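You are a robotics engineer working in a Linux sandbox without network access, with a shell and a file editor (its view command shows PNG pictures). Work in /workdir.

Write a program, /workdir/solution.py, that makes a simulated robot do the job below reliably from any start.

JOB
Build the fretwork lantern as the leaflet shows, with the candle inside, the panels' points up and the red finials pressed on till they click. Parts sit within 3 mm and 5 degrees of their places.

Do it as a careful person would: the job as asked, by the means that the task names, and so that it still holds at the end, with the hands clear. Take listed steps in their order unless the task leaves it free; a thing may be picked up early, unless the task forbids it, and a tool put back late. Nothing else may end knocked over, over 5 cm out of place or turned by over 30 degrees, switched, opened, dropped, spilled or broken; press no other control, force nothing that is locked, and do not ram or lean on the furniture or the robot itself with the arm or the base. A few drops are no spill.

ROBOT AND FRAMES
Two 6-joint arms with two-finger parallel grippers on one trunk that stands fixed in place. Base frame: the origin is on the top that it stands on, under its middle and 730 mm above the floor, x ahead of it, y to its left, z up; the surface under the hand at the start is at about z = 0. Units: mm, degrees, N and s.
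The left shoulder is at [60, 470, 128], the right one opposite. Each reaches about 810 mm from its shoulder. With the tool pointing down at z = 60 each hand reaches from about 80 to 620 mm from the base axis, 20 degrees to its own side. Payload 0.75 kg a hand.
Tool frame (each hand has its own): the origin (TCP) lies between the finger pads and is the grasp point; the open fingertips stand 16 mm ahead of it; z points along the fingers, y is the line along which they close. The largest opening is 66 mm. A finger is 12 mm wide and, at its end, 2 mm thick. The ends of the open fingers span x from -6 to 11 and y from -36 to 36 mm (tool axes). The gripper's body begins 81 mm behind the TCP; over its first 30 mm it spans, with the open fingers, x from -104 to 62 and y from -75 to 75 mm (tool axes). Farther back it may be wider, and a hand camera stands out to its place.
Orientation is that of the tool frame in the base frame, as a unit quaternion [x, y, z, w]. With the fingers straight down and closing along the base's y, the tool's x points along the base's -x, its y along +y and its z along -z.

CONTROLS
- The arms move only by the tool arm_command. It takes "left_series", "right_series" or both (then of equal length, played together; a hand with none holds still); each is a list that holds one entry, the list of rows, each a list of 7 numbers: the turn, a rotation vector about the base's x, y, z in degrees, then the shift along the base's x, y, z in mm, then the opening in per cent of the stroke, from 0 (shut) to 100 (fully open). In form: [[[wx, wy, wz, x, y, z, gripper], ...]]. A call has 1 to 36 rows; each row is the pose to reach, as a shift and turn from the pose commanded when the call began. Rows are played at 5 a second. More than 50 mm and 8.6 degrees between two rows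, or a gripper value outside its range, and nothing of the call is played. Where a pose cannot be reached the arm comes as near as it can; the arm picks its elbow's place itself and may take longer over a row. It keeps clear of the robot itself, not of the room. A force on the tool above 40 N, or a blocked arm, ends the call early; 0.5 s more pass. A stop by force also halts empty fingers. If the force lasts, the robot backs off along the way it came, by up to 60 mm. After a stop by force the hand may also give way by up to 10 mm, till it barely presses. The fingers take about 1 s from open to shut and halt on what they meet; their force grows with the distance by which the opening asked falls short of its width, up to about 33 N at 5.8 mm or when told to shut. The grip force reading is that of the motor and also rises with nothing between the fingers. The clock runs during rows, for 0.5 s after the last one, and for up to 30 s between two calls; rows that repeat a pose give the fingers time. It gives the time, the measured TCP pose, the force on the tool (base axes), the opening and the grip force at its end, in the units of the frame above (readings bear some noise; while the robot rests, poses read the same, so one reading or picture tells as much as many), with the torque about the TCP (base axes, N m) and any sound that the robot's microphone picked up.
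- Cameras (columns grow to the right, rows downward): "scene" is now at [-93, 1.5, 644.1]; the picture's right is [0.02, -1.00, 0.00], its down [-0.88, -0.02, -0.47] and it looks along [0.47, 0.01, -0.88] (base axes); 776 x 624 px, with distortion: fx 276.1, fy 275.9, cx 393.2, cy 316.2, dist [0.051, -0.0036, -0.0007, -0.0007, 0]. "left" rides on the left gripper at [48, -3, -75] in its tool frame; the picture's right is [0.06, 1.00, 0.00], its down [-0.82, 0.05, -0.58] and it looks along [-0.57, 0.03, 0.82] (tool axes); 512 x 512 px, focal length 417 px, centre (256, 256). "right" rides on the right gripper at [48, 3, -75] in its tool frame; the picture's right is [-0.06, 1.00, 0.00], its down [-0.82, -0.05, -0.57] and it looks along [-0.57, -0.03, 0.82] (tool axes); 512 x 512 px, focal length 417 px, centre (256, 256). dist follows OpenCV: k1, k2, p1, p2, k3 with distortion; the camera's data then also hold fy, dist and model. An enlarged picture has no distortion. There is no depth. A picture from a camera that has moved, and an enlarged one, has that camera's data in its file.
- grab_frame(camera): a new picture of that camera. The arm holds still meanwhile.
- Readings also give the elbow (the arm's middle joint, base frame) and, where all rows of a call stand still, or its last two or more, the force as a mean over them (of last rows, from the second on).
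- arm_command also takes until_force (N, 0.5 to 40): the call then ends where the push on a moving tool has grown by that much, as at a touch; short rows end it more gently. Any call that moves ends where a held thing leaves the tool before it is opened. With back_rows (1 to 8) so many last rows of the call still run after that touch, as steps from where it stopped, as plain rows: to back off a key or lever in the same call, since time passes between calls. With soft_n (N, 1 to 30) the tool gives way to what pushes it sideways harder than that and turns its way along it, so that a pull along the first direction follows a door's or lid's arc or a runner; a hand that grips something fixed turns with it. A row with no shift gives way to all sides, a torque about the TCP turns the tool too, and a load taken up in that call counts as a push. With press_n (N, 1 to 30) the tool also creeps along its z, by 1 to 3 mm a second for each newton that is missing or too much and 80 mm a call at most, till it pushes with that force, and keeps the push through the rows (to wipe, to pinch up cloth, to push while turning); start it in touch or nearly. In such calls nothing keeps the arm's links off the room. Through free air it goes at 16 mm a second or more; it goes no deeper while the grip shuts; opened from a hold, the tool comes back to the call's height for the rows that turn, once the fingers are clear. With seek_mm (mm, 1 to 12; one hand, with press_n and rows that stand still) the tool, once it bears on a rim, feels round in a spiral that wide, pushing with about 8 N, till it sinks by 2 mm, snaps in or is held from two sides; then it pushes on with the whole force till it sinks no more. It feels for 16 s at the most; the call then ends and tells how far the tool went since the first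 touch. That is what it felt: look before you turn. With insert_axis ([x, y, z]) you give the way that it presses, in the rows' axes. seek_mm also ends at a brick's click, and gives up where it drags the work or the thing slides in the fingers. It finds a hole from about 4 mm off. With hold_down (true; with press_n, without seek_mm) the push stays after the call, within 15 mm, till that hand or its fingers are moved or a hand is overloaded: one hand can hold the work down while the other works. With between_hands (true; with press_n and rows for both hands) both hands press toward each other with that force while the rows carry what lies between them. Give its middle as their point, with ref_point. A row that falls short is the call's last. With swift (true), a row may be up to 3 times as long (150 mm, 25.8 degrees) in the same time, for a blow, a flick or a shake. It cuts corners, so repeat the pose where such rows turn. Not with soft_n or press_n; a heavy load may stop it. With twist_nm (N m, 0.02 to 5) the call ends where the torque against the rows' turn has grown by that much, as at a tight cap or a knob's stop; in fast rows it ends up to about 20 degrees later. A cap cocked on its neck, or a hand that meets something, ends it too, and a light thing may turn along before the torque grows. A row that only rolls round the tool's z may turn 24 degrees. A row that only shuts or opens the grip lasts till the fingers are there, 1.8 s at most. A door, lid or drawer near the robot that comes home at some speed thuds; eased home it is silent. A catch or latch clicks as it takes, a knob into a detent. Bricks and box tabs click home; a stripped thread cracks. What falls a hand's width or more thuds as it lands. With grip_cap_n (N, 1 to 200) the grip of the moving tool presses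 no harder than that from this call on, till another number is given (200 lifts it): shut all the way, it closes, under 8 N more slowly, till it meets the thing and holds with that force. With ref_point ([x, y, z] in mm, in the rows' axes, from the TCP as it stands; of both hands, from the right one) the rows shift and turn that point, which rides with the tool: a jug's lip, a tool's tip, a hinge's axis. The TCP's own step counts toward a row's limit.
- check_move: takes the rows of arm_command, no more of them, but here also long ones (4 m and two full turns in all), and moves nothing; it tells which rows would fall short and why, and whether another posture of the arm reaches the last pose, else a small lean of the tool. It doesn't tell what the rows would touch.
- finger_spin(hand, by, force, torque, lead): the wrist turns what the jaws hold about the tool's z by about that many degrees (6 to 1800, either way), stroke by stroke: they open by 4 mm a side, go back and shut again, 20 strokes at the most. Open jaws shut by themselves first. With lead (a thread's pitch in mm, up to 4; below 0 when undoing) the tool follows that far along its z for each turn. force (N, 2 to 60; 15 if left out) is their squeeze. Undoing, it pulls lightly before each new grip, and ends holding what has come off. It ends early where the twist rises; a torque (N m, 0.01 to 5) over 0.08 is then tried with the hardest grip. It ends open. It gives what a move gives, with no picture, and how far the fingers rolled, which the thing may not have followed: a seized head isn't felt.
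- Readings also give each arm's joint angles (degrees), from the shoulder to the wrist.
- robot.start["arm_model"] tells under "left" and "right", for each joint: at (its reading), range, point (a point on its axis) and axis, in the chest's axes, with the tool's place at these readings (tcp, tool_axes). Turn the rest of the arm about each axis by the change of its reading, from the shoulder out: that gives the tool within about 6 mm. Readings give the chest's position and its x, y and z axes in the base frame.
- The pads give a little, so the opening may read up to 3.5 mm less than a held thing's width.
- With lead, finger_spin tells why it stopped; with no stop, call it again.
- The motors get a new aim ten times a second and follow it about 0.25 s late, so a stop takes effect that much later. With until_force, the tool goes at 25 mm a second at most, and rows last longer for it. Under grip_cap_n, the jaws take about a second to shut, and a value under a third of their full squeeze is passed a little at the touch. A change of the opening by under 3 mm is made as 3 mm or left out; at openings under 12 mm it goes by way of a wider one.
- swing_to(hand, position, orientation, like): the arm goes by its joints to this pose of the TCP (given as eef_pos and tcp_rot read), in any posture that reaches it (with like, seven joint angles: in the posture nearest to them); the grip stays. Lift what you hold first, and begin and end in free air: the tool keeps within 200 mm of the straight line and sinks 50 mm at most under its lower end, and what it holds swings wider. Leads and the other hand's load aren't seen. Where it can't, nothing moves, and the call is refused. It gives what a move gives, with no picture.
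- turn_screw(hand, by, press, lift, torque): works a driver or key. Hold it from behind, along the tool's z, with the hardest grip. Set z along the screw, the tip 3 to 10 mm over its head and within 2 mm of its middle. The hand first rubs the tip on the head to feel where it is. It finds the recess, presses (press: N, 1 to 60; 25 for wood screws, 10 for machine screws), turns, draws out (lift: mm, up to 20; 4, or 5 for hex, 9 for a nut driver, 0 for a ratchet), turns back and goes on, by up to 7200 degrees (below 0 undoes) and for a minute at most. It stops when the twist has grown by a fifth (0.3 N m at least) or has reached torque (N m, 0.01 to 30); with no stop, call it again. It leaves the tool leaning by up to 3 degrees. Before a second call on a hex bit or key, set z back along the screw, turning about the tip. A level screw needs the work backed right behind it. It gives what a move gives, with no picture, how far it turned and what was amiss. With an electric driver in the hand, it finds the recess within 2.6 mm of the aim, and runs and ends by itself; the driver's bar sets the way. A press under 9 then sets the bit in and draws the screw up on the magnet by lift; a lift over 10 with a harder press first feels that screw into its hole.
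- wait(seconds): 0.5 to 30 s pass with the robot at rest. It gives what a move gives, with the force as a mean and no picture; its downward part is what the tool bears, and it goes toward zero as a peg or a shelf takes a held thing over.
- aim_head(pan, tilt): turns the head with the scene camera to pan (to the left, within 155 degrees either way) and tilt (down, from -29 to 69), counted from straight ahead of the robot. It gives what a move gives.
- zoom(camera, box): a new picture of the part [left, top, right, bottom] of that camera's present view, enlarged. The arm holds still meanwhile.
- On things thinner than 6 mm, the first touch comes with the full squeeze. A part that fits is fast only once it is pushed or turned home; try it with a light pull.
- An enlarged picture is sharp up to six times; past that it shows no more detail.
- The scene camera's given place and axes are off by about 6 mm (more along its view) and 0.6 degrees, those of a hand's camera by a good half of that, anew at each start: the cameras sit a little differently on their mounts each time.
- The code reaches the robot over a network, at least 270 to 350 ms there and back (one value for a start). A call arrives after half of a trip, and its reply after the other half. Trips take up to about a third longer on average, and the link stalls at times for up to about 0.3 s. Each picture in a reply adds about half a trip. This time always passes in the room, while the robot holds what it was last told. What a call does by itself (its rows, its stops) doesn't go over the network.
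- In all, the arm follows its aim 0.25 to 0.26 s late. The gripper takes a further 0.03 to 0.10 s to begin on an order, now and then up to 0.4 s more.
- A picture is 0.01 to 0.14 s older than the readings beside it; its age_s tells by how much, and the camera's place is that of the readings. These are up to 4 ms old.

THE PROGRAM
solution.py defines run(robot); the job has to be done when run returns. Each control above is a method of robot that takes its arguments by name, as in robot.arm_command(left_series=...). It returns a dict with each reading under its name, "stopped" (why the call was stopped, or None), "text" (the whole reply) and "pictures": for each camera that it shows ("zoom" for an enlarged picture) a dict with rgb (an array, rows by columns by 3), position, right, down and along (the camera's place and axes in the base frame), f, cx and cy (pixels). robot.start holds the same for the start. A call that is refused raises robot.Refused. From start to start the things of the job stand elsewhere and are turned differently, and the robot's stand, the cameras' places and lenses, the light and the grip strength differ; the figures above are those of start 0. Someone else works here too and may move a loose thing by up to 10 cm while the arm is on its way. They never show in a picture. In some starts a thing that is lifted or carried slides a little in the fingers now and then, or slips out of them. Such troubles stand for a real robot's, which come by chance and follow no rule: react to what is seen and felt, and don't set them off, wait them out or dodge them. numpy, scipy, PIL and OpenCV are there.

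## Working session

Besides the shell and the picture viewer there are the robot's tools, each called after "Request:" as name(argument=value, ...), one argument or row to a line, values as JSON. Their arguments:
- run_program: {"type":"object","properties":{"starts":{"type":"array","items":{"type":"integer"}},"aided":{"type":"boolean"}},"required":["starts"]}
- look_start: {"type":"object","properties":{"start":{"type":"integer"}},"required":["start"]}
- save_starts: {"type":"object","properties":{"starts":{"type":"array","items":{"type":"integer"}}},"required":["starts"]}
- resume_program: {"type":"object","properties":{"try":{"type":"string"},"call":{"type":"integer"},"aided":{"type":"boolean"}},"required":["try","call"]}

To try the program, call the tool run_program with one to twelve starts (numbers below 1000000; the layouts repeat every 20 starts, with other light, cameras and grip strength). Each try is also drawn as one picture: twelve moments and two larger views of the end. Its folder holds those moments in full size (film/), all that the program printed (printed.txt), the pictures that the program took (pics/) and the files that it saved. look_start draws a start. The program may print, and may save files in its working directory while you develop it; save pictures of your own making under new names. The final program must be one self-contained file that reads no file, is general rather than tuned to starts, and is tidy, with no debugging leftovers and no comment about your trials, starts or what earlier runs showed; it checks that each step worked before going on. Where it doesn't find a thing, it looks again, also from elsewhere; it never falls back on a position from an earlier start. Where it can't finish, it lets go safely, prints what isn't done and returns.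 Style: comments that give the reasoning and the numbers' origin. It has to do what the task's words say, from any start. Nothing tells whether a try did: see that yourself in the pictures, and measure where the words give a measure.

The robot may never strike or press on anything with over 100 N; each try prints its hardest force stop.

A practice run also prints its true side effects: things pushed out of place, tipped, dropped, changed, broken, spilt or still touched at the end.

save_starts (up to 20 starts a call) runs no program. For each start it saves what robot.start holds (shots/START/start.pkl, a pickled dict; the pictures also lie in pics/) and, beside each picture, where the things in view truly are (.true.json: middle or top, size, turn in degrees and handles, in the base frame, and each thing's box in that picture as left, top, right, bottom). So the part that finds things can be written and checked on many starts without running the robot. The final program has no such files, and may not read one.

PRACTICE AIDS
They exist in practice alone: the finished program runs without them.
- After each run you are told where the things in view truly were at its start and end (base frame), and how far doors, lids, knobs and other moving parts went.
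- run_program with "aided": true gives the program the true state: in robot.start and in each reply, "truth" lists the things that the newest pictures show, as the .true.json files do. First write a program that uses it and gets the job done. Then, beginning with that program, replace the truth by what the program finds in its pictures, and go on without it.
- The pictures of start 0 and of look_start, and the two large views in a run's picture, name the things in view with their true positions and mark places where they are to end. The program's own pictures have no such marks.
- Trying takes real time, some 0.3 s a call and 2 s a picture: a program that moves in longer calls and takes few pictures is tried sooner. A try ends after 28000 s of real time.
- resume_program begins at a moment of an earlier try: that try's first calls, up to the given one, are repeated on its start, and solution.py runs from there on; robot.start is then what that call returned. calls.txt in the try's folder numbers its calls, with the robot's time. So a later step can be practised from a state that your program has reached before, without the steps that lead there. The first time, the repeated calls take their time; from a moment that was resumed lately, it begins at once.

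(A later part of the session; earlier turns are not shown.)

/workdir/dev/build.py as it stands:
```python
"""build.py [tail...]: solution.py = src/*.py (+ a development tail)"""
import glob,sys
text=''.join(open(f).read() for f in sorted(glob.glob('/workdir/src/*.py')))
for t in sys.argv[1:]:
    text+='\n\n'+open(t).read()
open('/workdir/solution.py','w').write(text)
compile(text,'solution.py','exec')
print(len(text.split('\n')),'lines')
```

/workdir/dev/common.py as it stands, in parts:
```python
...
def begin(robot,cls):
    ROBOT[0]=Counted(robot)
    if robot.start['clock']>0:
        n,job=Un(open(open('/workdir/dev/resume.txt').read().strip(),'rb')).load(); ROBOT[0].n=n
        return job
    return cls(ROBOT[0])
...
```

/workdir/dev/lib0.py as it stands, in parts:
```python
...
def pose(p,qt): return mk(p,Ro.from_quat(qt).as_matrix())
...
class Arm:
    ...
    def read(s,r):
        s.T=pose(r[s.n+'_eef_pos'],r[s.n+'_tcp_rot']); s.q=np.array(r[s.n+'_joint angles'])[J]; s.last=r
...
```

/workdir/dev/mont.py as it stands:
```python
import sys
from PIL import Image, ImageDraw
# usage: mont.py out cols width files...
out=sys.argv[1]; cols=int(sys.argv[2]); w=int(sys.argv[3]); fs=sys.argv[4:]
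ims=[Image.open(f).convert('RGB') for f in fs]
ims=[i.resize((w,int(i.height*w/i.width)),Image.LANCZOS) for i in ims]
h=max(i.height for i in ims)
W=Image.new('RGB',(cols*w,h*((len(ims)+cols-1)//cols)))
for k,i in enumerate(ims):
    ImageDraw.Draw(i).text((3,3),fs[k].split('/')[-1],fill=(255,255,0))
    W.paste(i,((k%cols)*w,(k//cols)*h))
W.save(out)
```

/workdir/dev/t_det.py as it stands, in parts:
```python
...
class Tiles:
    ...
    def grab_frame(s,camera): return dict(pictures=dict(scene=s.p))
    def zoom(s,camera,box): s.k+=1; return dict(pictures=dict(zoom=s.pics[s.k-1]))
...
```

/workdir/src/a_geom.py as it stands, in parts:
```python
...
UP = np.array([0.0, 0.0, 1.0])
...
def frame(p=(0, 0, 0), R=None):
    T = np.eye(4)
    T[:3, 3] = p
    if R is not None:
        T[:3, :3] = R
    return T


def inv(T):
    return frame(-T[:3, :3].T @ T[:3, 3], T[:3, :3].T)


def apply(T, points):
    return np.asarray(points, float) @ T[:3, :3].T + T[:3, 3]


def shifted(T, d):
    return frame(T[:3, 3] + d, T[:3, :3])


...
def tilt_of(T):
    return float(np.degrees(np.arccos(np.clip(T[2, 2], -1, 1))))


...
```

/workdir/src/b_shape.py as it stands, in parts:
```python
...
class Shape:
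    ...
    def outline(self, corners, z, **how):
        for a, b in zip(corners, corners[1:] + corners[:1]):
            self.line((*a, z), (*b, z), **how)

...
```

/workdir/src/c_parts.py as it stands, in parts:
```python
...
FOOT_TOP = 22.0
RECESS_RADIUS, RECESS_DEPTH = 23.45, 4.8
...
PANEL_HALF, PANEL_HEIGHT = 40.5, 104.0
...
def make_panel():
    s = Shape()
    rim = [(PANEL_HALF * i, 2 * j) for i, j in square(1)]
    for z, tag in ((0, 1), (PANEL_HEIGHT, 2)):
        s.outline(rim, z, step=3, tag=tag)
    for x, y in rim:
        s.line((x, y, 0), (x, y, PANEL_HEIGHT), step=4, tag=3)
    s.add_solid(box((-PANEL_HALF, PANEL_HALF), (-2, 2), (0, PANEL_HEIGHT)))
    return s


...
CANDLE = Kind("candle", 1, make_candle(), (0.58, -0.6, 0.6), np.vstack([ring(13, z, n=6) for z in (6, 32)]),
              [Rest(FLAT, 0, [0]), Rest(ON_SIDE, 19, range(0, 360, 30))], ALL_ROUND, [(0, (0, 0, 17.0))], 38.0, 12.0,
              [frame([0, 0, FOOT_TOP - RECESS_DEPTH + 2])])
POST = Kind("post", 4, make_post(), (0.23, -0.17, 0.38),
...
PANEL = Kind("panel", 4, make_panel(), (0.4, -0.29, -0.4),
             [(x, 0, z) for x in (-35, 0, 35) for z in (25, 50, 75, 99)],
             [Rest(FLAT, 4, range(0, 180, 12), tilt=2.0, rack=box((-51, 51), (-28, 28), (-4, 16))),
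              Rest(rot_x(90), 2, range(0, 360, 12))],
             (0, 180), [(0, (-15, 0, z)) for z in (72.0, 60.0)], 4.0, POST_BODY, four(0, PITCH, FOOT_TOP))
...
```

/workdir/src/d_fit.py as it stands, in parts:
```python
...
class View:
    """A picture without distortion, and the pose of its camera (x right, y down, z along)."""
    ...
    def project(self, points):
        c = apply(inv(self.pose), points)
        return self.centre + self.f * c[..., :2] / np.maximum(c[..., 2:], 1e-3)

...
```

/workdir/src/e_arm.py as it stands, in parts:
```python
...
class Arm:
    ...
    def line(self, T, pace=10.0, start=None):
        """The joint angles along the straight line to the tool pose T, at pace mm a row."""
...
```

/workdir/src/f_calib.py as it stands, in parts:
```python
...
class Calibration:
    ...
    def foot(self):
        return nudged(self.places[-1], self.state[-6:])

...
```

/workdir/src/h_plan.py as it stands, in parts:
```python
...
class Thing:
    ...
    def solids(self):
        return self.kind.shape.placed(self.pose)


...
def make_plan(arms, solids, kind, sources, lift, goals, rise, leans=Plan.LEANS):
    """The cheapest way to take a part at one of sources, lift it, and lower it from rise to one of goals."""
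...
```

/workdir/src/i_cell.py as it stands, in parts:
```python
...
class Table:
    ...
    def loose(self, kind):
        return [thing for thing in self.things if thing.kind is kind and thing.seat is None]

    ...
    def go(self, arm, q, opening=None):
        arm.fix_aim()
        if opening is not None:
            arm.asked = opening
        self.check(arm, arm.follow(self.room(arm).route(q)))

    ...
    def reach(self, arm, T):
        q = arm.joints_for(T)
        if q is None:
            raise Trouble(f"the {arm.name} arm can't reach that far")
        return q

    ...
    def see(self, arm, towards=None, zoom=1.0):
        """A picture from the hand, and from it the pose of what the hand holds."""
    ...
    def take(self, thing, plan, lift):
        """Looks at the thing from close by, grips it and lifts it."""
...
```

```bash
cd /workdir; cat dev/load.py; ls runs shots
```

```text
import glob,os,pickle,time,sys
for _f in sorted(glob.glob('/workdir/src/*.py')):
    exec(compile(open(_f).read(),_f,'exec'))
np.set_printoptions(precision=2,suppress=True,linewidth=200)
def draw(view,items,scale=2,others=()):
    im=cv2.resize(view.rgb,None,fx=scale,fy=scale,interpolation=cv2.INTER_CUBIC)
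    for k,(shape,T) in enumerate(items):
        oth=list(others)+[s for j,(sh,P) in enumerate(items) if j!=k for s in sh.placed(P)]
        m=Matches(view,shape,T,oth,np.eye(6)*1e-3)
        if not m.count: continue
        hit=((np.abs(m.offset)<2*np.hypot(.55,.1*m.scale)[:,None])&(m.strength>.25)).any(axis=1)
        for u,h in zip(m.uv,hit):
            cv2.circle(im,tuple(int(v) for v in np.round(((u+.5)*scale-.5)*16)),int(16*max(1,scale*.6)),(0,255,255) if h else (255,0,255),-1,cv2.LINE_AA,4)
    return im
def save(name,ims,cols=3):
    if not isinstance(ims,list): ims=[ims]
    h=max(i.shape[0] for i in ims); w=max(i.shape[1] for i in ims); cols=min(cols,len(ims))
    W=np.zeros((h*((len(ims)+cols-1)//cols),w*cols,3),np.uint8)
    for k,i in enumerate(ims): W[k//cols*h:k//cols*h+i.shape[0],k%cols*w:k%cols*w+i.shape[1]]=i
    cv2.imwrite(name,W[...,::-1])
def resid(view,shape,T,others=()):
    """mean residual (mm, outward +) by tag"""
    m=Matches(view,shape,T,others,np.eye(6)*.15)
    out={}
    k=np.argmax(m.strength*np.exp(-.5*(m.offset/m.scale[:,None]/.8)**2),axis=1)
    o=m.offset[np.arange(m.count),k]/m.scale; s=m.strength[np.arange(m.count),k]
    for t in np.unique(m.rows[:,8]):
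        sel=(m.rows[:,8]==t)&(s>.3)&(np.abs(o)<1.5)
        if sel.sum()>2: out[int(t)]=round(float(np.median(o[sel])),2)
    return out
import json
def picture(path):
    d=json.load(open(path[:-4]+'.json')); d['rgb']=cv2.imread(path)[...,::-1].copy(); return d
class Rb:
    def __init__(s,start): s.start=pickle.load(open(f'/workdir/shots/{start}/start.pkl','rb'))
def handview(arm,path):
    v=View(picture(path)); v.q=arm.backward(v.pose@inv(arm.mount)); v.pose=arm.camera_at(v.q); v.tool=arm.tool_at(v.q); return v
def measure(views,make,p0,T,sig=(6,6,6,2,2,4),others=(),cam=(.3,.3,.3,.1,.1,.1),psig=1.0,its=6,win=1.0,verbose=True):
    """fit the parameters of make(**p) and one pose; each view may be a little off"""
    p=dict(p0); keys=list(p)
    T=fit_pose(views,make(**p),T,list(sig),others,tries=3000).pose
    D=np.zeros((len(views),6)); n=len(keys); N=n+6+6*len(views)
    for it in range(its):
        sh=make(**p); shs=[make(**{**p,k:p[k]+1e-3}) for k in keys]
        H=np.zeros((N,N)); g=np.zeros(N); rs=[]
        for i,v in enumerate(views):
            P=nudged(T,D[i]); m=Matches(v,sh,P,others,np.eye(6)*.3)
            if not m.count: continue
            eye=apply(inv(P),v.eye); rows=sh.seen_from(eye)
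            idx=np.argmin(((m.rows[:,None,:6]-rows[None,:,:6])**2).sum(2),axis=1)
            Jp=np.zeros((m.count,n))
            for k,s2 in enumerate(shs):
                r2=s2.seen_from(eye)
                if len(r2)==len(rows): Jp[:,k]=((v.project(apply(P,r2[idx,:3]))-m.uv)*m.normal).sum(1)/1e-3
            wd=np.hypot(.6,m.scale*max(.15,win*.6**it))
            a=m.strength*np.exp(-.5*(m.offset/wd[:,None])**2); k=a.argmax(1); o=m.offset[np.arange(m.count),k]; w=(a.max(1)/(a.max(1)+.2))/wd**2/3
            J=np.zeros((m.count,N)); J[:,:n]=Jp; J[:,n:n+6]=m.jacobian; J[:,n+6+6*i:n+12+6*i]=m.jacobian
            H+=J.T@(J*w[:,None]); g+=J.T@(w*o); rs.append(np.mean(a.max(1)>.15))
        pr=np.r_[np.full(n,psig**-2),np.full(6,1e-2),np.tile(np.array(cam)**-2.,len(views))]
        x0=np.r_[[p[k]-p0[k] for k in keys],np.zeros(6),D.ravel()]
        C=np.linalg.inv(H+np.diag(pr)); x=C@(g-pr*x0)
        for k,key in enumerate(keys): p[key]+=x[k]
        T=nudged(T,x[n:n+6]); D+=x[n+6:].reshape(-1,6)
    if verbose:
        print(' '.join(f'{k}={p[k]:.2f}({np.sqrt(C[i,i]):.2f})' for i,k in enumerate(keys))); print('  pose',T[:3,3],round(yaw_of(T),2),round(tilt_of(T),2),'support',np.round(rs,2))
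    return p,T,[nudged(T,d) for d in D]
def truths(s):
    d=json.load(open(f'/workdir/shots/{s%20}/pics/000_scene.true.json')); return d if isinstance(d,list) else d['things']
def true_pose(t):
    return frame([t['centre'][0],t['centre'][1],t['foot_top_z'][0]+(TENON if 'post' in t['name'] else 0)],rot_z(t['yaw']))
def sceneview(s):
    p=dict(Rb(s).start['pictures']['scene'])
    K=np.array([[p['f'],0,p['cx']-.5],[0,p['fy'],p['cy']-.5],[0,0,1]]); K2=K.copy(); K2[1,1]=p['f']
    p['rgb']=cv2.undistort(p['rgb'],K,np.array(p['dist'],float),None,K2); return View(p)
def ov(path):
    d=pickle.load(open(path,'rb')); d['rgb']=cv2.imdecode(d['rgb'],1); return View(d)
runs:
002_start0
003_start0
004_start0
005_start0
006_start0
007_start15
008_start0
008_start3
008_start6
009_start0
009_start3
010_start0
011_start0
012_start0
013_start0
014_start0
015_start0
016_start0
017_start0
018_start11
018_start13
018_start16
019_start11
019_start16
020_start0
021_start0
022_start0

shots:
0
1
10
11
12
13
14
15
16
17
18
19
2
3
4
5
6
7
8
9
```

```bash
cd /workdir && tail -90 runs/022_start0/log.txt; ls runs/022_start0 runs/022_start0/fit | head -40
```

```text
12 11 17
47 134 [-0.5   0.27 -0.55  0.43  1.66 -0.28  3.12  0.21 -2.26 -0.03 -0.17 -0.   -1.01  2.22 -0.05] [-1.27 -0.23  0.3   5.21 -1.11 -0.61  2.25 -0.26 -0.66  0.36  0.51 -0.   -0.46 -2.84 -0.18]
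47 134 left 0.019386534656283406 [3.5, 43.7, 34.0, 0.0, 180.0, 0.0]
61 163 [256.0, 61.2, 0.1, -0.1, -0.0, -60.5]
74 198 [256.2, 61.3, -0.0, -0.0, 0.0, -60.5]
74 198 checkpoint foot
74 198 cup plan right 3.2 lean 10 [433.1, -286.5, 0.0, -0.1, 0.2, 0.0] [256.2, 61.3, 17.2, 0.0, 0.0, 104.5]
82 218 hold [-0.2  -0.42  0.1   0.04  0.09 -0.08] 44.8
87 232 cup try 0 miss [-0.42 -0.42 -4.63] turn [-0.06 -0.05  0.06] F [-0.1, -0.2, -1.0]
89 235 cup push 3.0 [-0.4  -0.4  -0.41  0.07 -0.07 -0.04] F [-0.4, 0.4, 2.6]
92 239 cup left at True [ 0.14 -0.48 -0.65 -0.1   0.23 -0.04]
92 239 checkpoint cup0
92 239 candle plan right 1.4 lean 10 [160.8, -101.0, 0.0, -0.2, -0.1, 0.0] [256.4, 61.3, 19.2, 0.1, 0.0, 104.6]
100 255 hold [-0.5  -0.27 -0.72 -0.31  0.16 -0.18] 35.7
105 266 candle try 0 miss [-0.43 -1.91 -5.  ] turn [-0.43 -0.27  0.12] F [-1.6, -3.7, -1.5]
107 269 candle push 3.0 [ 0.11 -0.27  1.04  0.03 -0.41 -0.04] F [-0.9, -2.8, 3.9]
109 272 candle push 7.0 [ 0.47  0.85  1.02  0.62 -0.43 -0.19] F [-0.1, -1.2, 7.7]
111 275 candle push 12.0 [ 0.85  1.85  0.91  0.75 -0.61 -0.33] F [-1.0, -2.7, 11.5]
114 280 candle left at True [-1.23  1.44  0.89 -0.22  0.09 -0.33]
114 280 checkpoint candle0
114 280 post plan left 0.0 lean 0 [173.9, 232.8, 20.0, 0.1, -0.2, -90.4] [319.1, 44.0, 21.8, 0.0, 0.1, -60.4]
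122 303 hold [ 0.63 -1.32  0.8   0.5   0.1   0.2 ] 19.0
127 316 post try 0 miss [ 2.15 -3.7   0.06] turn [ 0.17 -0.03  0.15] F [-0.3, -1.3, 6.6]
131 323 post try 1 miss [ 0.23  0.82 -0.73] turn [-0.19 -0.3   0.02] F [-1.0, 0.9, -0.6]
135 331 post try 2 miss [ 0.07  0.57 -5.89] turn [ 0.13 -0.01 -0.1 ] F [0.2, -0.3, -2.1]
137 334 post push 3.0 [ 0.36 -0.57  0.04  0.46  0.23 -0.1 ] F [0.6, -0.6, 3.9]
140 339 post left at True [0.25 0.28 0.32 0.13 0.03 0.17]
140 339 checkpoint post0
140 339 post plan left 0.0 lean 0 [173.4, 341.2, 20.0, -0.5, 0.0, 0.1] [273.9, 123.0, 22.0, 0.0, 0.1, 29.4]
149 358 hold [ 2.16 -2.54  3.81  1.33  0.92  0.18] 19.4
154 371 post try 0 miss [ 1.82 -2.68 -0.08] turn [ 0.22 -0.2   0.01] F [0.8, -0.7, 5.0]
158 379 post try 1 miss [ 0.77 -0.38 -0.62] turn [0.5  0.09 0.  ] F [-0.4, -1.1, 3.2]
162 387 post try 2 miss [-0.1   0.23 -4.87] turn [ 0.08 -0.04 -0.51] F [-0.2, -0.3, -0.6]
164 390 post push 3.0 [-0.12 -0.13  0.02  0.35  0.19  0.34] F [-0.5, 0.1, 1.0]
167 395 post left at True [ 0.19 -0.08  0.25  0.09 -0.05  0.27]
167 395 checkpoint post1
167 395 post plan left 0.2 lean 0 [173.9, 287.2, 20.0, -0.3, 0.2, 90.7] [193.4, 78.8, 22.2, 0.1, 0.0, 119.7]
176 414 hold [-0.39 -1.2   0.01  0.37 -0.07  0.12] 19.0
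181 426 post try 0 miss [ 1.32 -1.95 -0.26] turn [-0.   -0.04  0.22] F [-0.2, 0.9, 2.1]
185 434 post try 1 miss [-0.16  0.15 -4.86] turn [-0.   -0.09  0.52] F [0.2, 0.2, -0.4]
187 437 post push 3.0 [ 0.28 -0.07 -0.22  0.19  0.12 -0.04] F [0.7, -0.6, 4.8]
190 442 post left at True [ 0.13  0.09 -0.41  0.1   0.09 -0.01]
190 442 checkpoint post2
190 442 post plan left 0.2 lean 0 [173.5, 177.8, 20.0, -0.3, -0.0, 0.0] [238.9, -0.4, 22.1, -0.1, 0.1, -150.7]
199 461 hold [-0.52 -0.68 -0.53  0.05  0.05 -0.09] 19.0
205 477 post try 0 miss [-0.23 -0.13 -2.99] turn [-0.11 -0.21 -0.4 ] F [0.8, -1.3, 0.5]
207 480 post push 3.0 [-0.11  0.06 -0.08  0.17 -0.05 -0.07] F [0.7, -0.8, 5.4]
210 485 post left at True [-0.05  0.13  0.44  0.08 -0.1  -0.16]
210 485 checkpoint post3
210 485 panel plan left 0.2 lean 10 [306.5, 326.8, 4.0, -2.2, -0.6, -0.4] [296.4, 84.7, 22.1, -0.0, 0.1, -60.7]
218 506 hold [ 1.78 -0.68 -0.13  0.02  0.75 -0.25] 2.7
223 518 panel try 0 miss [ 0.71  0.94 -3.15] turn [ 0.29 -0.02 -0.18] F [1.3, -0.5, -0.4]
226 528 panel push 3.0 [ 0.32 -0.05  0.46  0.02 -0.08 -0.07] F [1.5, -2.5, 4.3]
229 533 panel left at True [ 0.28  0.29  0.54  0.02  0.14 -0.07]
229 533 checkpoint panel0
229 533 panel plan left 0.3 lean 10 [303.4, 273.8, 4.0, 1.9, 0.2, -0.0] [234.0, 102.3, 22.2, -0.1, 0.1, -150.8]
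238 554 hold [-0.68 -0.51  2.57 -0.06  1.33 -0.28] 2.7
244 570 panel try 0 miss [ 3.11 -4.24 -0.61] turn [-0.4  -0.63 -0.09] F [-0.1, -0.5, 5.5]
248 578 panel try 1 miss [ 1.18 -1.63  0.15] turn [-0.78 -0.68 -0.12] F [0.1, 2.0, 2.0]
252 585 panel try 2 miss [ 0.44 -0.76 -0.85] turn [-0.65 -0.6   0.  ] F [0.3, -0.9, 0.2]
256 593 panel try 3 miss [-1.6   1.98 -4.97] turn [-0.1  -0.23  0.34] F [-1.0, 0.5, -0.6]
259 603 panel push 3.0 [ 1.15 -0.73  0.18  0.68  0.23 -0.11] F [-1.6, 1.5, 4.7]
262 608 panel left at True [ 0.35  0.92 -0.03 -0.16  0.23 -0.23]
262 608 checkpoint panel1
262 608 panel plan left 0.4 lean 10 [299.8, 221.5, 4.0, 1.4, 1.1, 0.3] [216.6, 40.0, 22.2, 0.0, 0.1, -60.7]
271 630 hold [ 0.22 -0.53  0.6  -0.01 -0.22 -0.4 ] 2.7
276 642 panel try 0 miss [ 0.21  1.12 -4.43] turn [ 0.36  0.12 -0.11] F [0.8, -0.3, -0.9]
279 652 panel push 3.0 [-1.26  0.25  1.51 -0.09  0.08 -0.43] F [-0.2, 1.2, 1.3]
281 655 panel push 7.0 [ 0.27 -0.33  1.37 -0.5  -0.29 -0.37] F [-1.0, 1.4, 1.4]
283 658 panel push 12.0 [-0.61 -1.02  0.72 -0.98 -0.26 -0.17] F [-0.7, 2.6, 11.5]
286 663 panel left at True [ 0.38 -0.71  0.73 -0.21 -1.21 -0.04]
286 663 checkpoint panel2
286 663 panel plan left 2.1 lean 20 [305.5, 174.0, 4.0, 2.1, -0.1, -0.1] [279.2, 21.1, 22.2, 0.1, 0.1, 29.6]
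294 681 hold [ 0.09 -0.43  0.9  -0.04  0.26 -0.32] 2.7
299 694 panel try 0 miss [-1.29  2.39  0.47] turn [-0.26  0.08 -0.09] F [-1.6, 2.1, -1.7]
303 703 panel try 1 miss [ 1.05 -1.84  1.67] turn [-0.94  0.27 -0.34] F [-0.3, 2.3, 3.0]
307 710 panel try 2 miss [ 0.04 -0.76  2.29] turn [-0.7  -0.29  0.1 ] F [-0.2, 1.1, 2.6]
311 719 panel try 3 miss [-0.35  0.1   1.55] turn [-0.97  0.42 -0.35] F [-1.6, 3.1, 1.0]
315 726 panel try 4 miss [-0.24 -2.16  2.22] turn [-0.86 -0.12 -0.35] F [-0.4, 0.5, 4.4]
319 734 panel try 5 miss [-0.9  -0.98  1.68] turn [-0.87 -0.26 -0.05] F [0.4, 0.3, 2.9]
323 742 panel try 6 miss [-0.77  0.36  1.52] turn [-0.62 -0.1  -0.35] F [0.4, 0.5, 3.9]
327 750 panel try 7 miss [0.96 0.45 1.37] turn [-0.81 -0.18 -0.01] F [-0.1, 0.4, 3.2]
331 757 panel try 8 miss [0.46 1.02 1.51] turn [-0.72  0.09 -0.27] F [-0.5, 0.9, 1.1]
335 765 panel try 9 miss [0.57 0.17 1.44] turn [-0.58 -0.27 -0.13] F [-0.9, 2.2, 2.8]
339 773 panel try 10 miss [ 0.19 -1.51  1.53] turn [-0.8  -0.3  -0.08] F [1.9, -1.6, 4.7]
343 780 panel try 11 miss [-0.23  1.01  0.95] turn [-0.58 -0.15 -0.1 ] F [-0.6, 1.3, 1.2]
runs/022_start0:
calls.txt
cp_candle0.pkl
cp_cup0.pkl
cp_foot.pkl
cp_panel0.pkl
cp_panel1.pkl
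cp_panel2.pkl
cp_post0.pkl
cp_post1.pkl
cp_post2.pkl
cp_post3.pkl
film
film.png
fit
fits.txt
log.txt
ov12.pkl
pics
printed.txt
solution.py

runs/022_start0/fit:
0014.jpg
0016.jpg
0018.jpg
0020.jpg
0022.jpg
0024.jpg
0026.jpg
0028.jpg
0032.jpg
0035.jpg
0037.jpg
0039.jpg
0041.jpg
0043.jpg
0045.jpg
0047.jpg
0049.jpg
```

View /workdir/start0/pics/000_scene.png

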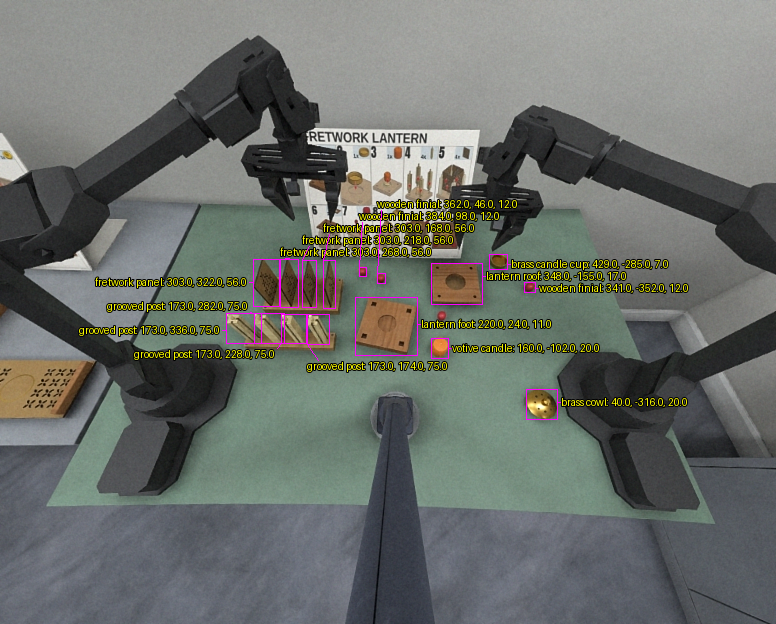

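View /workdir/runs/022_start0/fit/0311.jpg

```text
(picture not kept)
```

```bash
cd /workdir && ls runs/022_start0/fit | tr '\n' ' '; grep -E '^(21[0-9]|22[0-9]|28[0-9]|29[0-9]|30[0-9]|311) ' runs/022_start0/fits.txt
```

```text
0014.jpg 0016.jpg 0018.jpg 0020.jpg 0022.jpg 0024.jpg 0026.jpg 0028.jpg 0032.jpg 0035.jpg 0037.jpg 0039.jpg 0041.jpg 0043.jpg 0045.jpg 0047.jpg 0049.jpg 0056.jpg 0061.jpg 0063.jpg 0065.jpg 0067.jpg 0070.jpg 0072.jpg 0074.jpg 0076.jpg 0082.jpg 0084.jpg 0087.jpg 0089.jpg 0092.jpg 0094.jpg 0100.jpg 0102.jpg 0105.jpg 0107.jpg 0109.jpg 0111.jpg 0114.jpg 0117.jpg 0122.jpg 0124.jpg 0127.jpg 0131.jpg 0135.jpg 0137.jpg 0140.jpg 0142.jpg 0149.jpg 0151.jpg 0154.jpg 0158.jpg 0162.jpg 0164.jpg 0167.jpg 0169.jpg 0176.jpg 0178.jpg 0181.jpg 0185.jpg 0187.jpg 0190.jpg 0192.jpg 0199.jpg 0202.jpg 0205.jpg 0207.jpg 0210.jpg 0212.jpg 0218.jpg 0220.jpg 0223.jpg 0226.jpg 0229.jpg 0231.jpg 0238.jpg 0241.jpg 0244.jpg 0248.jpg 0252.jpg 0256.jpg 0259.jpg 0262.jpg 0265.jpg 0271.jpg 0273.jpg 0276.jpg 0279.jpg 0281.jpg 0283.jpg 0286.jpg 0288.jpg 0294.jpg 0296.jpg 0299.jpg 0303.jpg 0307.jpg 0311.jpg 0315.jpg 0319.jpg 0323.jpg 0327.jpg 0331.jpg 0335.jpg 0339.jpg 0343.jpg 210 foot 1.00 26 moved [-0.04 -0.25  0.   -0.   -0.    0.05] sd [0.25 0.25 0.15 0.05 0.05 0.39]
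210 post 0.99 205 moved [ 0.2   0.04  0.53 -0.22 -0.07 -0.08] sd [0.13 0.13 0.41 0.08 0.09 0.36]
212 panel 1.00 80 moved [-4.82 -7.6  -0.42 -2.2  -0.39  0.81] sd [2.43 0.25 0.93 0.14 1.39 0.13]
218 panel 0.97 99 moved [-1.31 -0.65  0.6   0.1   0.73  0.42] sd [0.35 0.14 0.74 0.07 0.22 0.07]
220 panel 0.99 101 moved [ 0.13  0.19  0.27  0.08 -0.02  0.07] sd [0.21 0.32 0.74 0.21 0.13 0.06]
220 foot 0.84 56 moved [ 0.03  0.07  0.    0.   -0.   -0.06] sd [0.18 0.2  0.15 0.05 0.05 0.36]
220 post 0.89 92 moved [ 0.06  0.08  0.04 -0.01  0.02  0.31] sd [0.26 0.3  0.2  0.16 0.14 0.46]
220 post 0.00 0 moved [0. 0. 0. 0. 0. 0.] sd [0.4 0.4 0.2 0.6 0.6 1. ]
223 panel 0.99 102 moved [-0.11  0.23  0.21  0.15  0.08  0.01] sd [0.33 0.54 0.74 0.33 0.2  0.06]
223 foot 0.78 54 moved [-0.01 -0.08 -0.01  0.   -0.   -0.05] sd [0.2  0.18 0.15 0.05 0.05 0.27]
226 panel 0.95 77 moved [-0.1  -0.05  0.42 -0.05  0.   -0.07] sd [0.6  1.05 0.78 0.94 0.53 0.08]
226 foot 0.94 18 moved [-0.23  0.05  0.01  0.   -0.   -0.07] sd [0.21 0.18 0.15 0.05 0.05 0.69]
229 foot 0.84 46 moved [ 0.12 -0.07  0.01  0.   -0.    0.04] sd [0.2  0.31 0.14 0.05 0.05 0.32]
229 panel 0.98 53 moved [ 0.07 -0.05  0.08  0.12  0.13  0.  ] sd [0.88 0.88 0.92 0.49 0.49 0.13]
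281 panel 0.95 59 moved [ 0.05  0.15  0.53 -0.12 -0.15 -0.07] sd [0.5  0.85 0.49 0.47 0.27 0.11]
281 foot 0.96 27 moved [-0.3  -0.58  0.01  0.    0.    0.24] sd [0.2  0.19 0.15 0.05 0.05 0.41]
283 panel 0.98 50 moved [-0.46  0.09 -0.51 -0.3  -0.05 -0.12] sd [0.51 0.86 0.8  0.84 0.49 0.12]
283 foot 0.91 27 moved [ 0.1  -0.09  0.02  0.    0.    0.03] sd [0.22 0.19 0.15 0.05 0.05 0.42]
286 foot 0.88 41 moved [-0.17 -0.4   0.01  0.    0.   -0.1 ] sd [0.21 0.18 0.15 0.05 0.05 0.32]
286 panel 1.00 78 moved [ 0.18  0.33  0.01 -0.18 -0.15  0.14] sd [0.43 0.74 0.9  0.59 0.35 0.12]
288 panel 0.90 106 moved [ 0.43 -2.89  2.39 -0.74  0.53  0.53] sd [2.78 0.16 2.04 0.1  1.6  0.1 ]
294 panel 0.93 96 moved [-0.06 -0.39 -1.45  0.22  0.25  0.35] sd [0.95 0.12 0.5  0.07 0.62 0.07]
296 panel 0.97 95 moved [ 0.06  0.1  -0.42 -0.08  0.14  0.01] sd [0.84 0.48 0.51 0.31 0.55 0.07]
296 foot 0.92 31 moved [ 0.07  0.01  0.   -0.    0.   -0.08] sd [0.27 0.31 0.15 0.05 0.05 0.38]
296 post 0.90 70 moved [-0.   -0.04 -0.    0.94 -1.24  0.11] sd [0.29 0.29 0.2  0.18 0.17 0.54]
296 post 0.00 0 moved [0. 0. 0. 0. 0. 0.] sd [0.4 0.4 0.2 0.6 0.6 1. ]
299 panel 0.97 94 moved [-0.01 -0.03 -0.14 -0.07  0.07  0.06] sd [0.84 0.48 0.49 0.3  0.53 0.07]
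299 foot 0.88 23 moved [ 1.23  0.3  -0.   -0.    0.   -0.62] sd [0.3  0.41 0.15 0.05 0.05 0.47]
303 panel 0.93 75 moved [ 0.67 -0.43  0.07 -0.37  0.32 -0.28] sd [0.85 0.48 0.51 0.3  0.53 0.07]
303 foot 0.87 31 moved [ 0.11 -0.1  -0.    0.    0.   -0.07] sd [0.28 0.32 0.15 0.05 0.05 0.41]
307 panel 0.96 84 moved [-0.22  0.39 -0.15  0.13  0.02  0.11] sd [0.84 0.48 0.49 0.3  0.53 0.07]
307 foot 0.88 36 moved [-0.32 -0.06 -0.    0.   -0.   -0.13] sd [0.26 0.29 0.15 0.05 0.05 0.37]
311 panel 0.97 75 moved [ 0.31 -0.01 -0.11 -0.27  0.38 -0.03] sd [0.84 0.48 0.52 0.3  0.54 0.08]
311 foot 0.89 33 moved [ 0.2  -0.26  0.    0.    0.    0.02] sd [0.27 0.3  0.15 0.05 0.05 0.39]
```

```bash
cd /workdir && python3 - <<'E'
import re
p='src/c_parts.py'; s=open(p).read()
s=s.replace('''    for z, tag in ((0, 1), (PANEL_HEIGHT, 2)):
        s.outline(rim, z, step=3, tag=tag)
''','''    for z, tag in ((0, 1), (PANEL_HEIGHT, 2)):
        for a, b in zip(rim, rim[1:] + rim[:1]):        # seen from above, only the short edges tell where it ends
            s.line((*a, z), (*b, z), step=3 if a[1] == b[1] else 0.5, tag=tag)
''')
s=s.replace('''ALL_ROUND, [(0, (0, 0, 17.0))], 38.0, 12.0,
              [frame([0, 0, FOOT_TOP - RECESS_DEPTH + 2])])''','''ALL_ROUND, [(0, (0, 0, 17.0))], 38.0, 11.0,
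              [frame([0, 0, FOOT_TOP - RECESS_DEPTH + 3])])''')
open(p,'w').write(s)
E
cat > dev/t_head.py <<'E'
def run(robot):
    job=begin(robot,Job); L,R=job.arms; r=job.robot
    plain=View(r.grab_frame(camera='scene')['pictures']['scene'])
    def shot():
        u,v=plain.project(apply(job.foot.pose,[0,0,90]))
        return r.zoom(camera='scene',box=[u-60,v-60,u+60,v+60])
    shot()
    kind=PANEL; place=kind.seats[0]
    thing=job.loose(kind)[0]
    plan=make_plan(job.arms,lambda arm:job.solids(but=[thing]),kind,[thing.pose],28,[job.foot.pose@place],138)
    arm,turn=plan.arm,inv(job.foot.pose@place)@plan.goal
    job.take(thing,plan,28)
    for place in kind.seats:
        plan=make_plan([arm],lambda arm:job.solids(but=[thing]),kind,[plan.source],28,[job.foot.pose@place],138,leans=[round(180-tilt_of(plan.grasp))])
        if not plan: break
        job.go(arm,job.reach(arm,shifted(plan.goal,112*UP)@inv(arm.hold)))
        job.see(arm); shot()
E
echo /workdir/runs/022_start0/cp_post3.pkl > dev/resume.txt; python3 dev/build.py dev/common.py dev/t_head.py
```

```text
1564 lines
```

Request:
resume_program(
  try="022_start0",
  call=210,
)

```text
start 0: the program ran to its end; ended at 538 s after 22 calls; force stops 0; side effects: lantern panel is still touched; picture: runs/023_start0/film.png
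truly, at the start (base frame, mm): lantern foot middle [220.0, 24.0, 11.0], turned 168.0 degrees; grooved post middle [173.0, 336.0, 75.0], turned 0.0 degrees; fretwork panel middle [303.0, 322.0, 56.0], turned 0.0 degrees; grooved post middle [173.0, 282.0, 75.0], turned 90.0 degrees; fretwork panel middle [303.0, 268.0, 56.0], turned 0.0 degrees; grooved post middle [173.0, 228.0, 75.0], turned -90.0 degrees; fretwork panel middle [303.0, 218.0, 56.0], turned 0.0 degrees; grooved post middle [173.0, 174.0, 75.0], turned 0.0 degrees; fretwork panel middle [303.0, 168.0, 56.0], turned 0.0 degrees; brass candle cup middle [429.0, -285.0, 7.0], turned 40.0 degrees; votive candle middle [160.0, -102.0, 20.0], turned -34.0 degrees; lantern roof middle [348.0, -155.0, 17.0], turned -90.0 degrees; brass cowl middle [40.0, -316.0, 20.0], turned -137.0 degrees; wooden finial middle [341.0, -352.0, 12.0], turned -132.0 degrees; wooden finial middle [384.0, 98.0, 12.0], turned -40.0 degrees; wooden finial middle [362.0, 46.0, 12.0], turned -123.0 degrees
truly, at the end (base frame, mm): lantern foot middle [257.0, 60.0, 11.0], turned -151.0 degrees; grooved post middle [276.0, 122.0, 77.0], turned 29.0 degrees; fretwork panel middle [303.0, 322.0, 56.0], turned 0.0 degrees; grooved post middle [195.0, 78.0, 77.0], turned 119.0 degrees; fretwork panel middle [280.0, 19.0, 188.0], turned -151.0 degrees; grooved post middle [320.0, 41.0, 77.0], turned -61.0 degrees; fretwork panel middle [303.0, 218.0, 56.0], turned 0.0 degrees; grooved post middle [240.0, -3.0, 77.0], turned -151.0 degrees; fretwork panel middle [303.0, 168.0, 56.0], turned 0.0 degrees; brass candle cup middle [258.0, 60.0, 24.0], turned 115.0 degrees; votive candle middle [258.0, 61.0, 40.0], turned -66.0 degrees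; lantern roof middle [348.0, -155.0, 17.0], turned -90.0 degrees; brass cowl middle [40.0, -316.0, 20.0], turned -137.0 degrees; wooden finial middle [341.0, -352.0, 12.0], turned -132.0 degrees; wooden finial middle [384.0, 98.0, 12.0], turned -40.0 degrees; wooden finial middle [362.0, 46.0, 12.0], turned -123.0 degrees
```

```bash
cd /workdir && cat runs/023_start0/log.txt runs/023_start0/fits.txt; ls runs/023_start0/pics | grep png; python3 - <<'E'
import glob,cv2,json
for f in sorted(glob.glob('/workdir/runs/023_start0/pics/*zoom*.png')): print(f,cv2.imread(f).shape, json.load(open(f[:-3]+'json'))['f'])
E
python3 dev/mont.py /tmp/m.png 3 500 runs/023_start0/pics/*zoom*.png
```

```text
215 panel 0.99 93 moved [-3.59 -3.6   0.19 -1.03 -0.    0.41] sd [2.4  0.26 0.9  0.15 1.35 0.12]
220 panel 1.00 109 moved [ 0.33 -0.61  0.01  0.07 -0.28  0.32] sd [0.15 0.12 0.75 0.07 0.09 0.06]
222 panel 0.98 110 moved [ 0.14  0.04  0.09 -0.   -0.03  0.05] sd [0.13 0.15 0.76 0.09 0.08 0.06]
225 panel 0.95 110 moved [ 0.02 -0.    0.1  -0.01 -0.   -0.  ] sd [0.14 0.13 0.76 0.08 0.09 0.07]
228 panel 0.99 110 moved [-0.   -0.01 -0.   -0.01 -0.   -0.01] sd [0.13 0.15 0.75 0.09 0.08 0.06]
231 panel 1.00 112 moved [ 0.54  0.33 -0.15  0.2  -0.31  0.06] sd [0.13 0.12 0.74 0.08 0.08 0.06]
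248_left.png
249_scene.png
250_zoom.png
253_left.png
258_left.png
261_left.png
262_zoom.png
264_left.png
265_zoom.png
267_left.png
268_zoom.png
270_left.png
271_zoom.png
/workdir/runs/023_start0/pics/250_zoom.png (628, 776, 3) 1451.5
/workdir/runs/023_start0/pics/262_zoom.png (628, 776, 3) 1451.5
/workdir/runs/023_start0/pics/265_zoom.png (628, 776, 3) 1451.5
/workdir/runs/023_start0/pics/268_zoom.png (628, 776, 3) 1451.5
/workdir/runs/023_start0/pics/271_zoom.png (628, 776, 3) 1451.5cat: runs/023_start0/log.txt: No such file or directory
```

View /tmp/m.png

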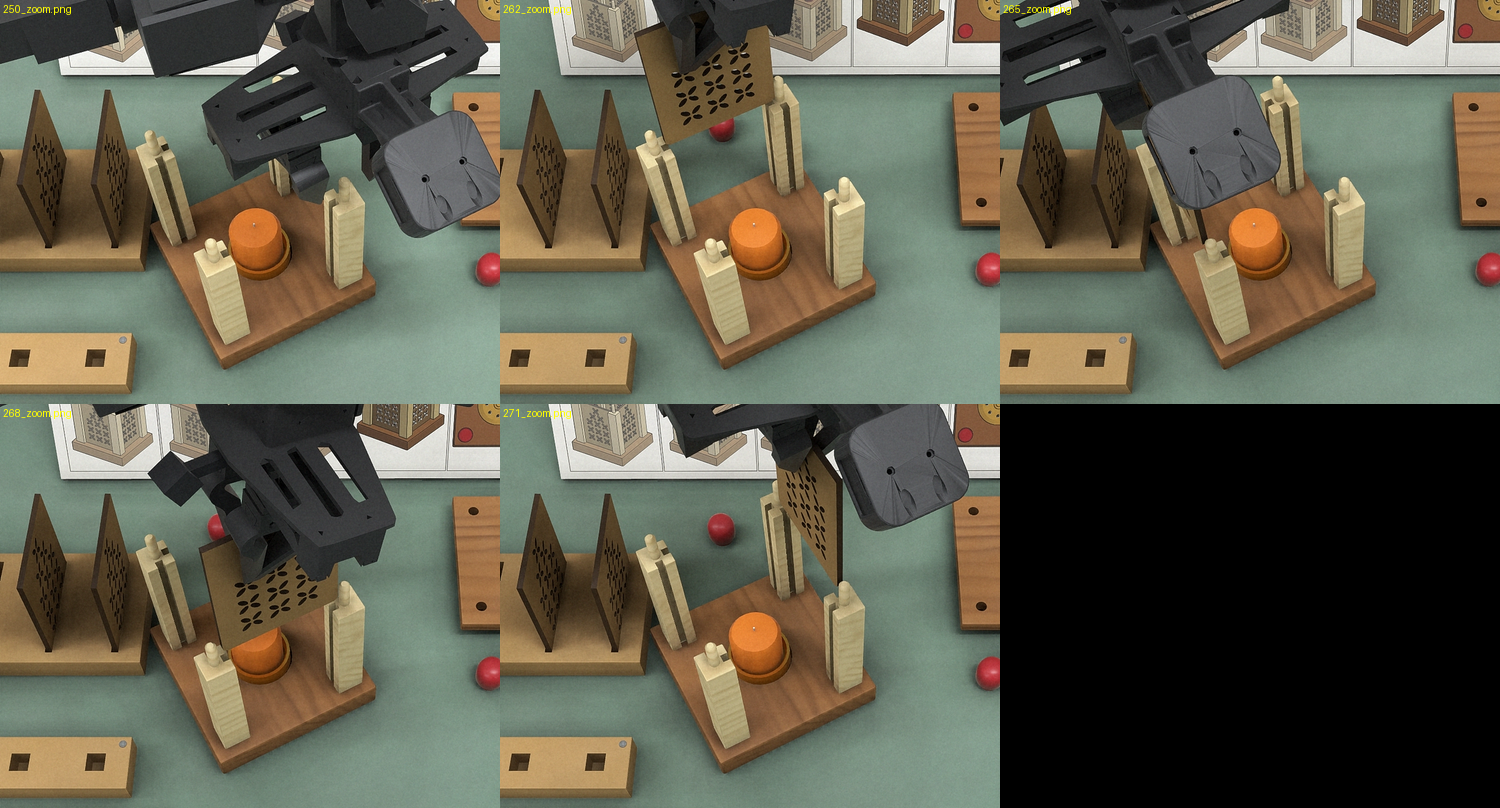

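```bash
cd /workdir && ls pics runs/002_start0/pics runs/003_start0/pics | grep -v json | head -60; python3 - <<'E'
import cv2,pickle,numpy as np
d=pickle.load(open('/workdir/runs/022_start0/ov12.pkl','rb')); im=cv2.imdecode(d['rgb'],1)[...,::-1]; print(im.shape)
h,w=im.shape[:2]
a=cv2.imread('/workdir/runs/023_start0/pics/262_zoom.png')[0:260,180:460]
cv2.imwrite('/tmp/a.png',cv2.resize(a,None,fx=2.5,fy=2.5,interpolation=cv2.INTER_CUBIC))
E
```

```text
pics:

runs/002_start0/pics:
000_left.png
000_right.png
000_scene.png
002_zoom.png
003_zoom.png
004_zoom.png
005_zoom.png
006_zoom.png
007_zoom.png
008_zoom.png
010_zoom.png
011_zoom.png

runs/003_start0/pics:
000_left.png
000_right.png
000_scene.png
(1189, 2188, 3)
```

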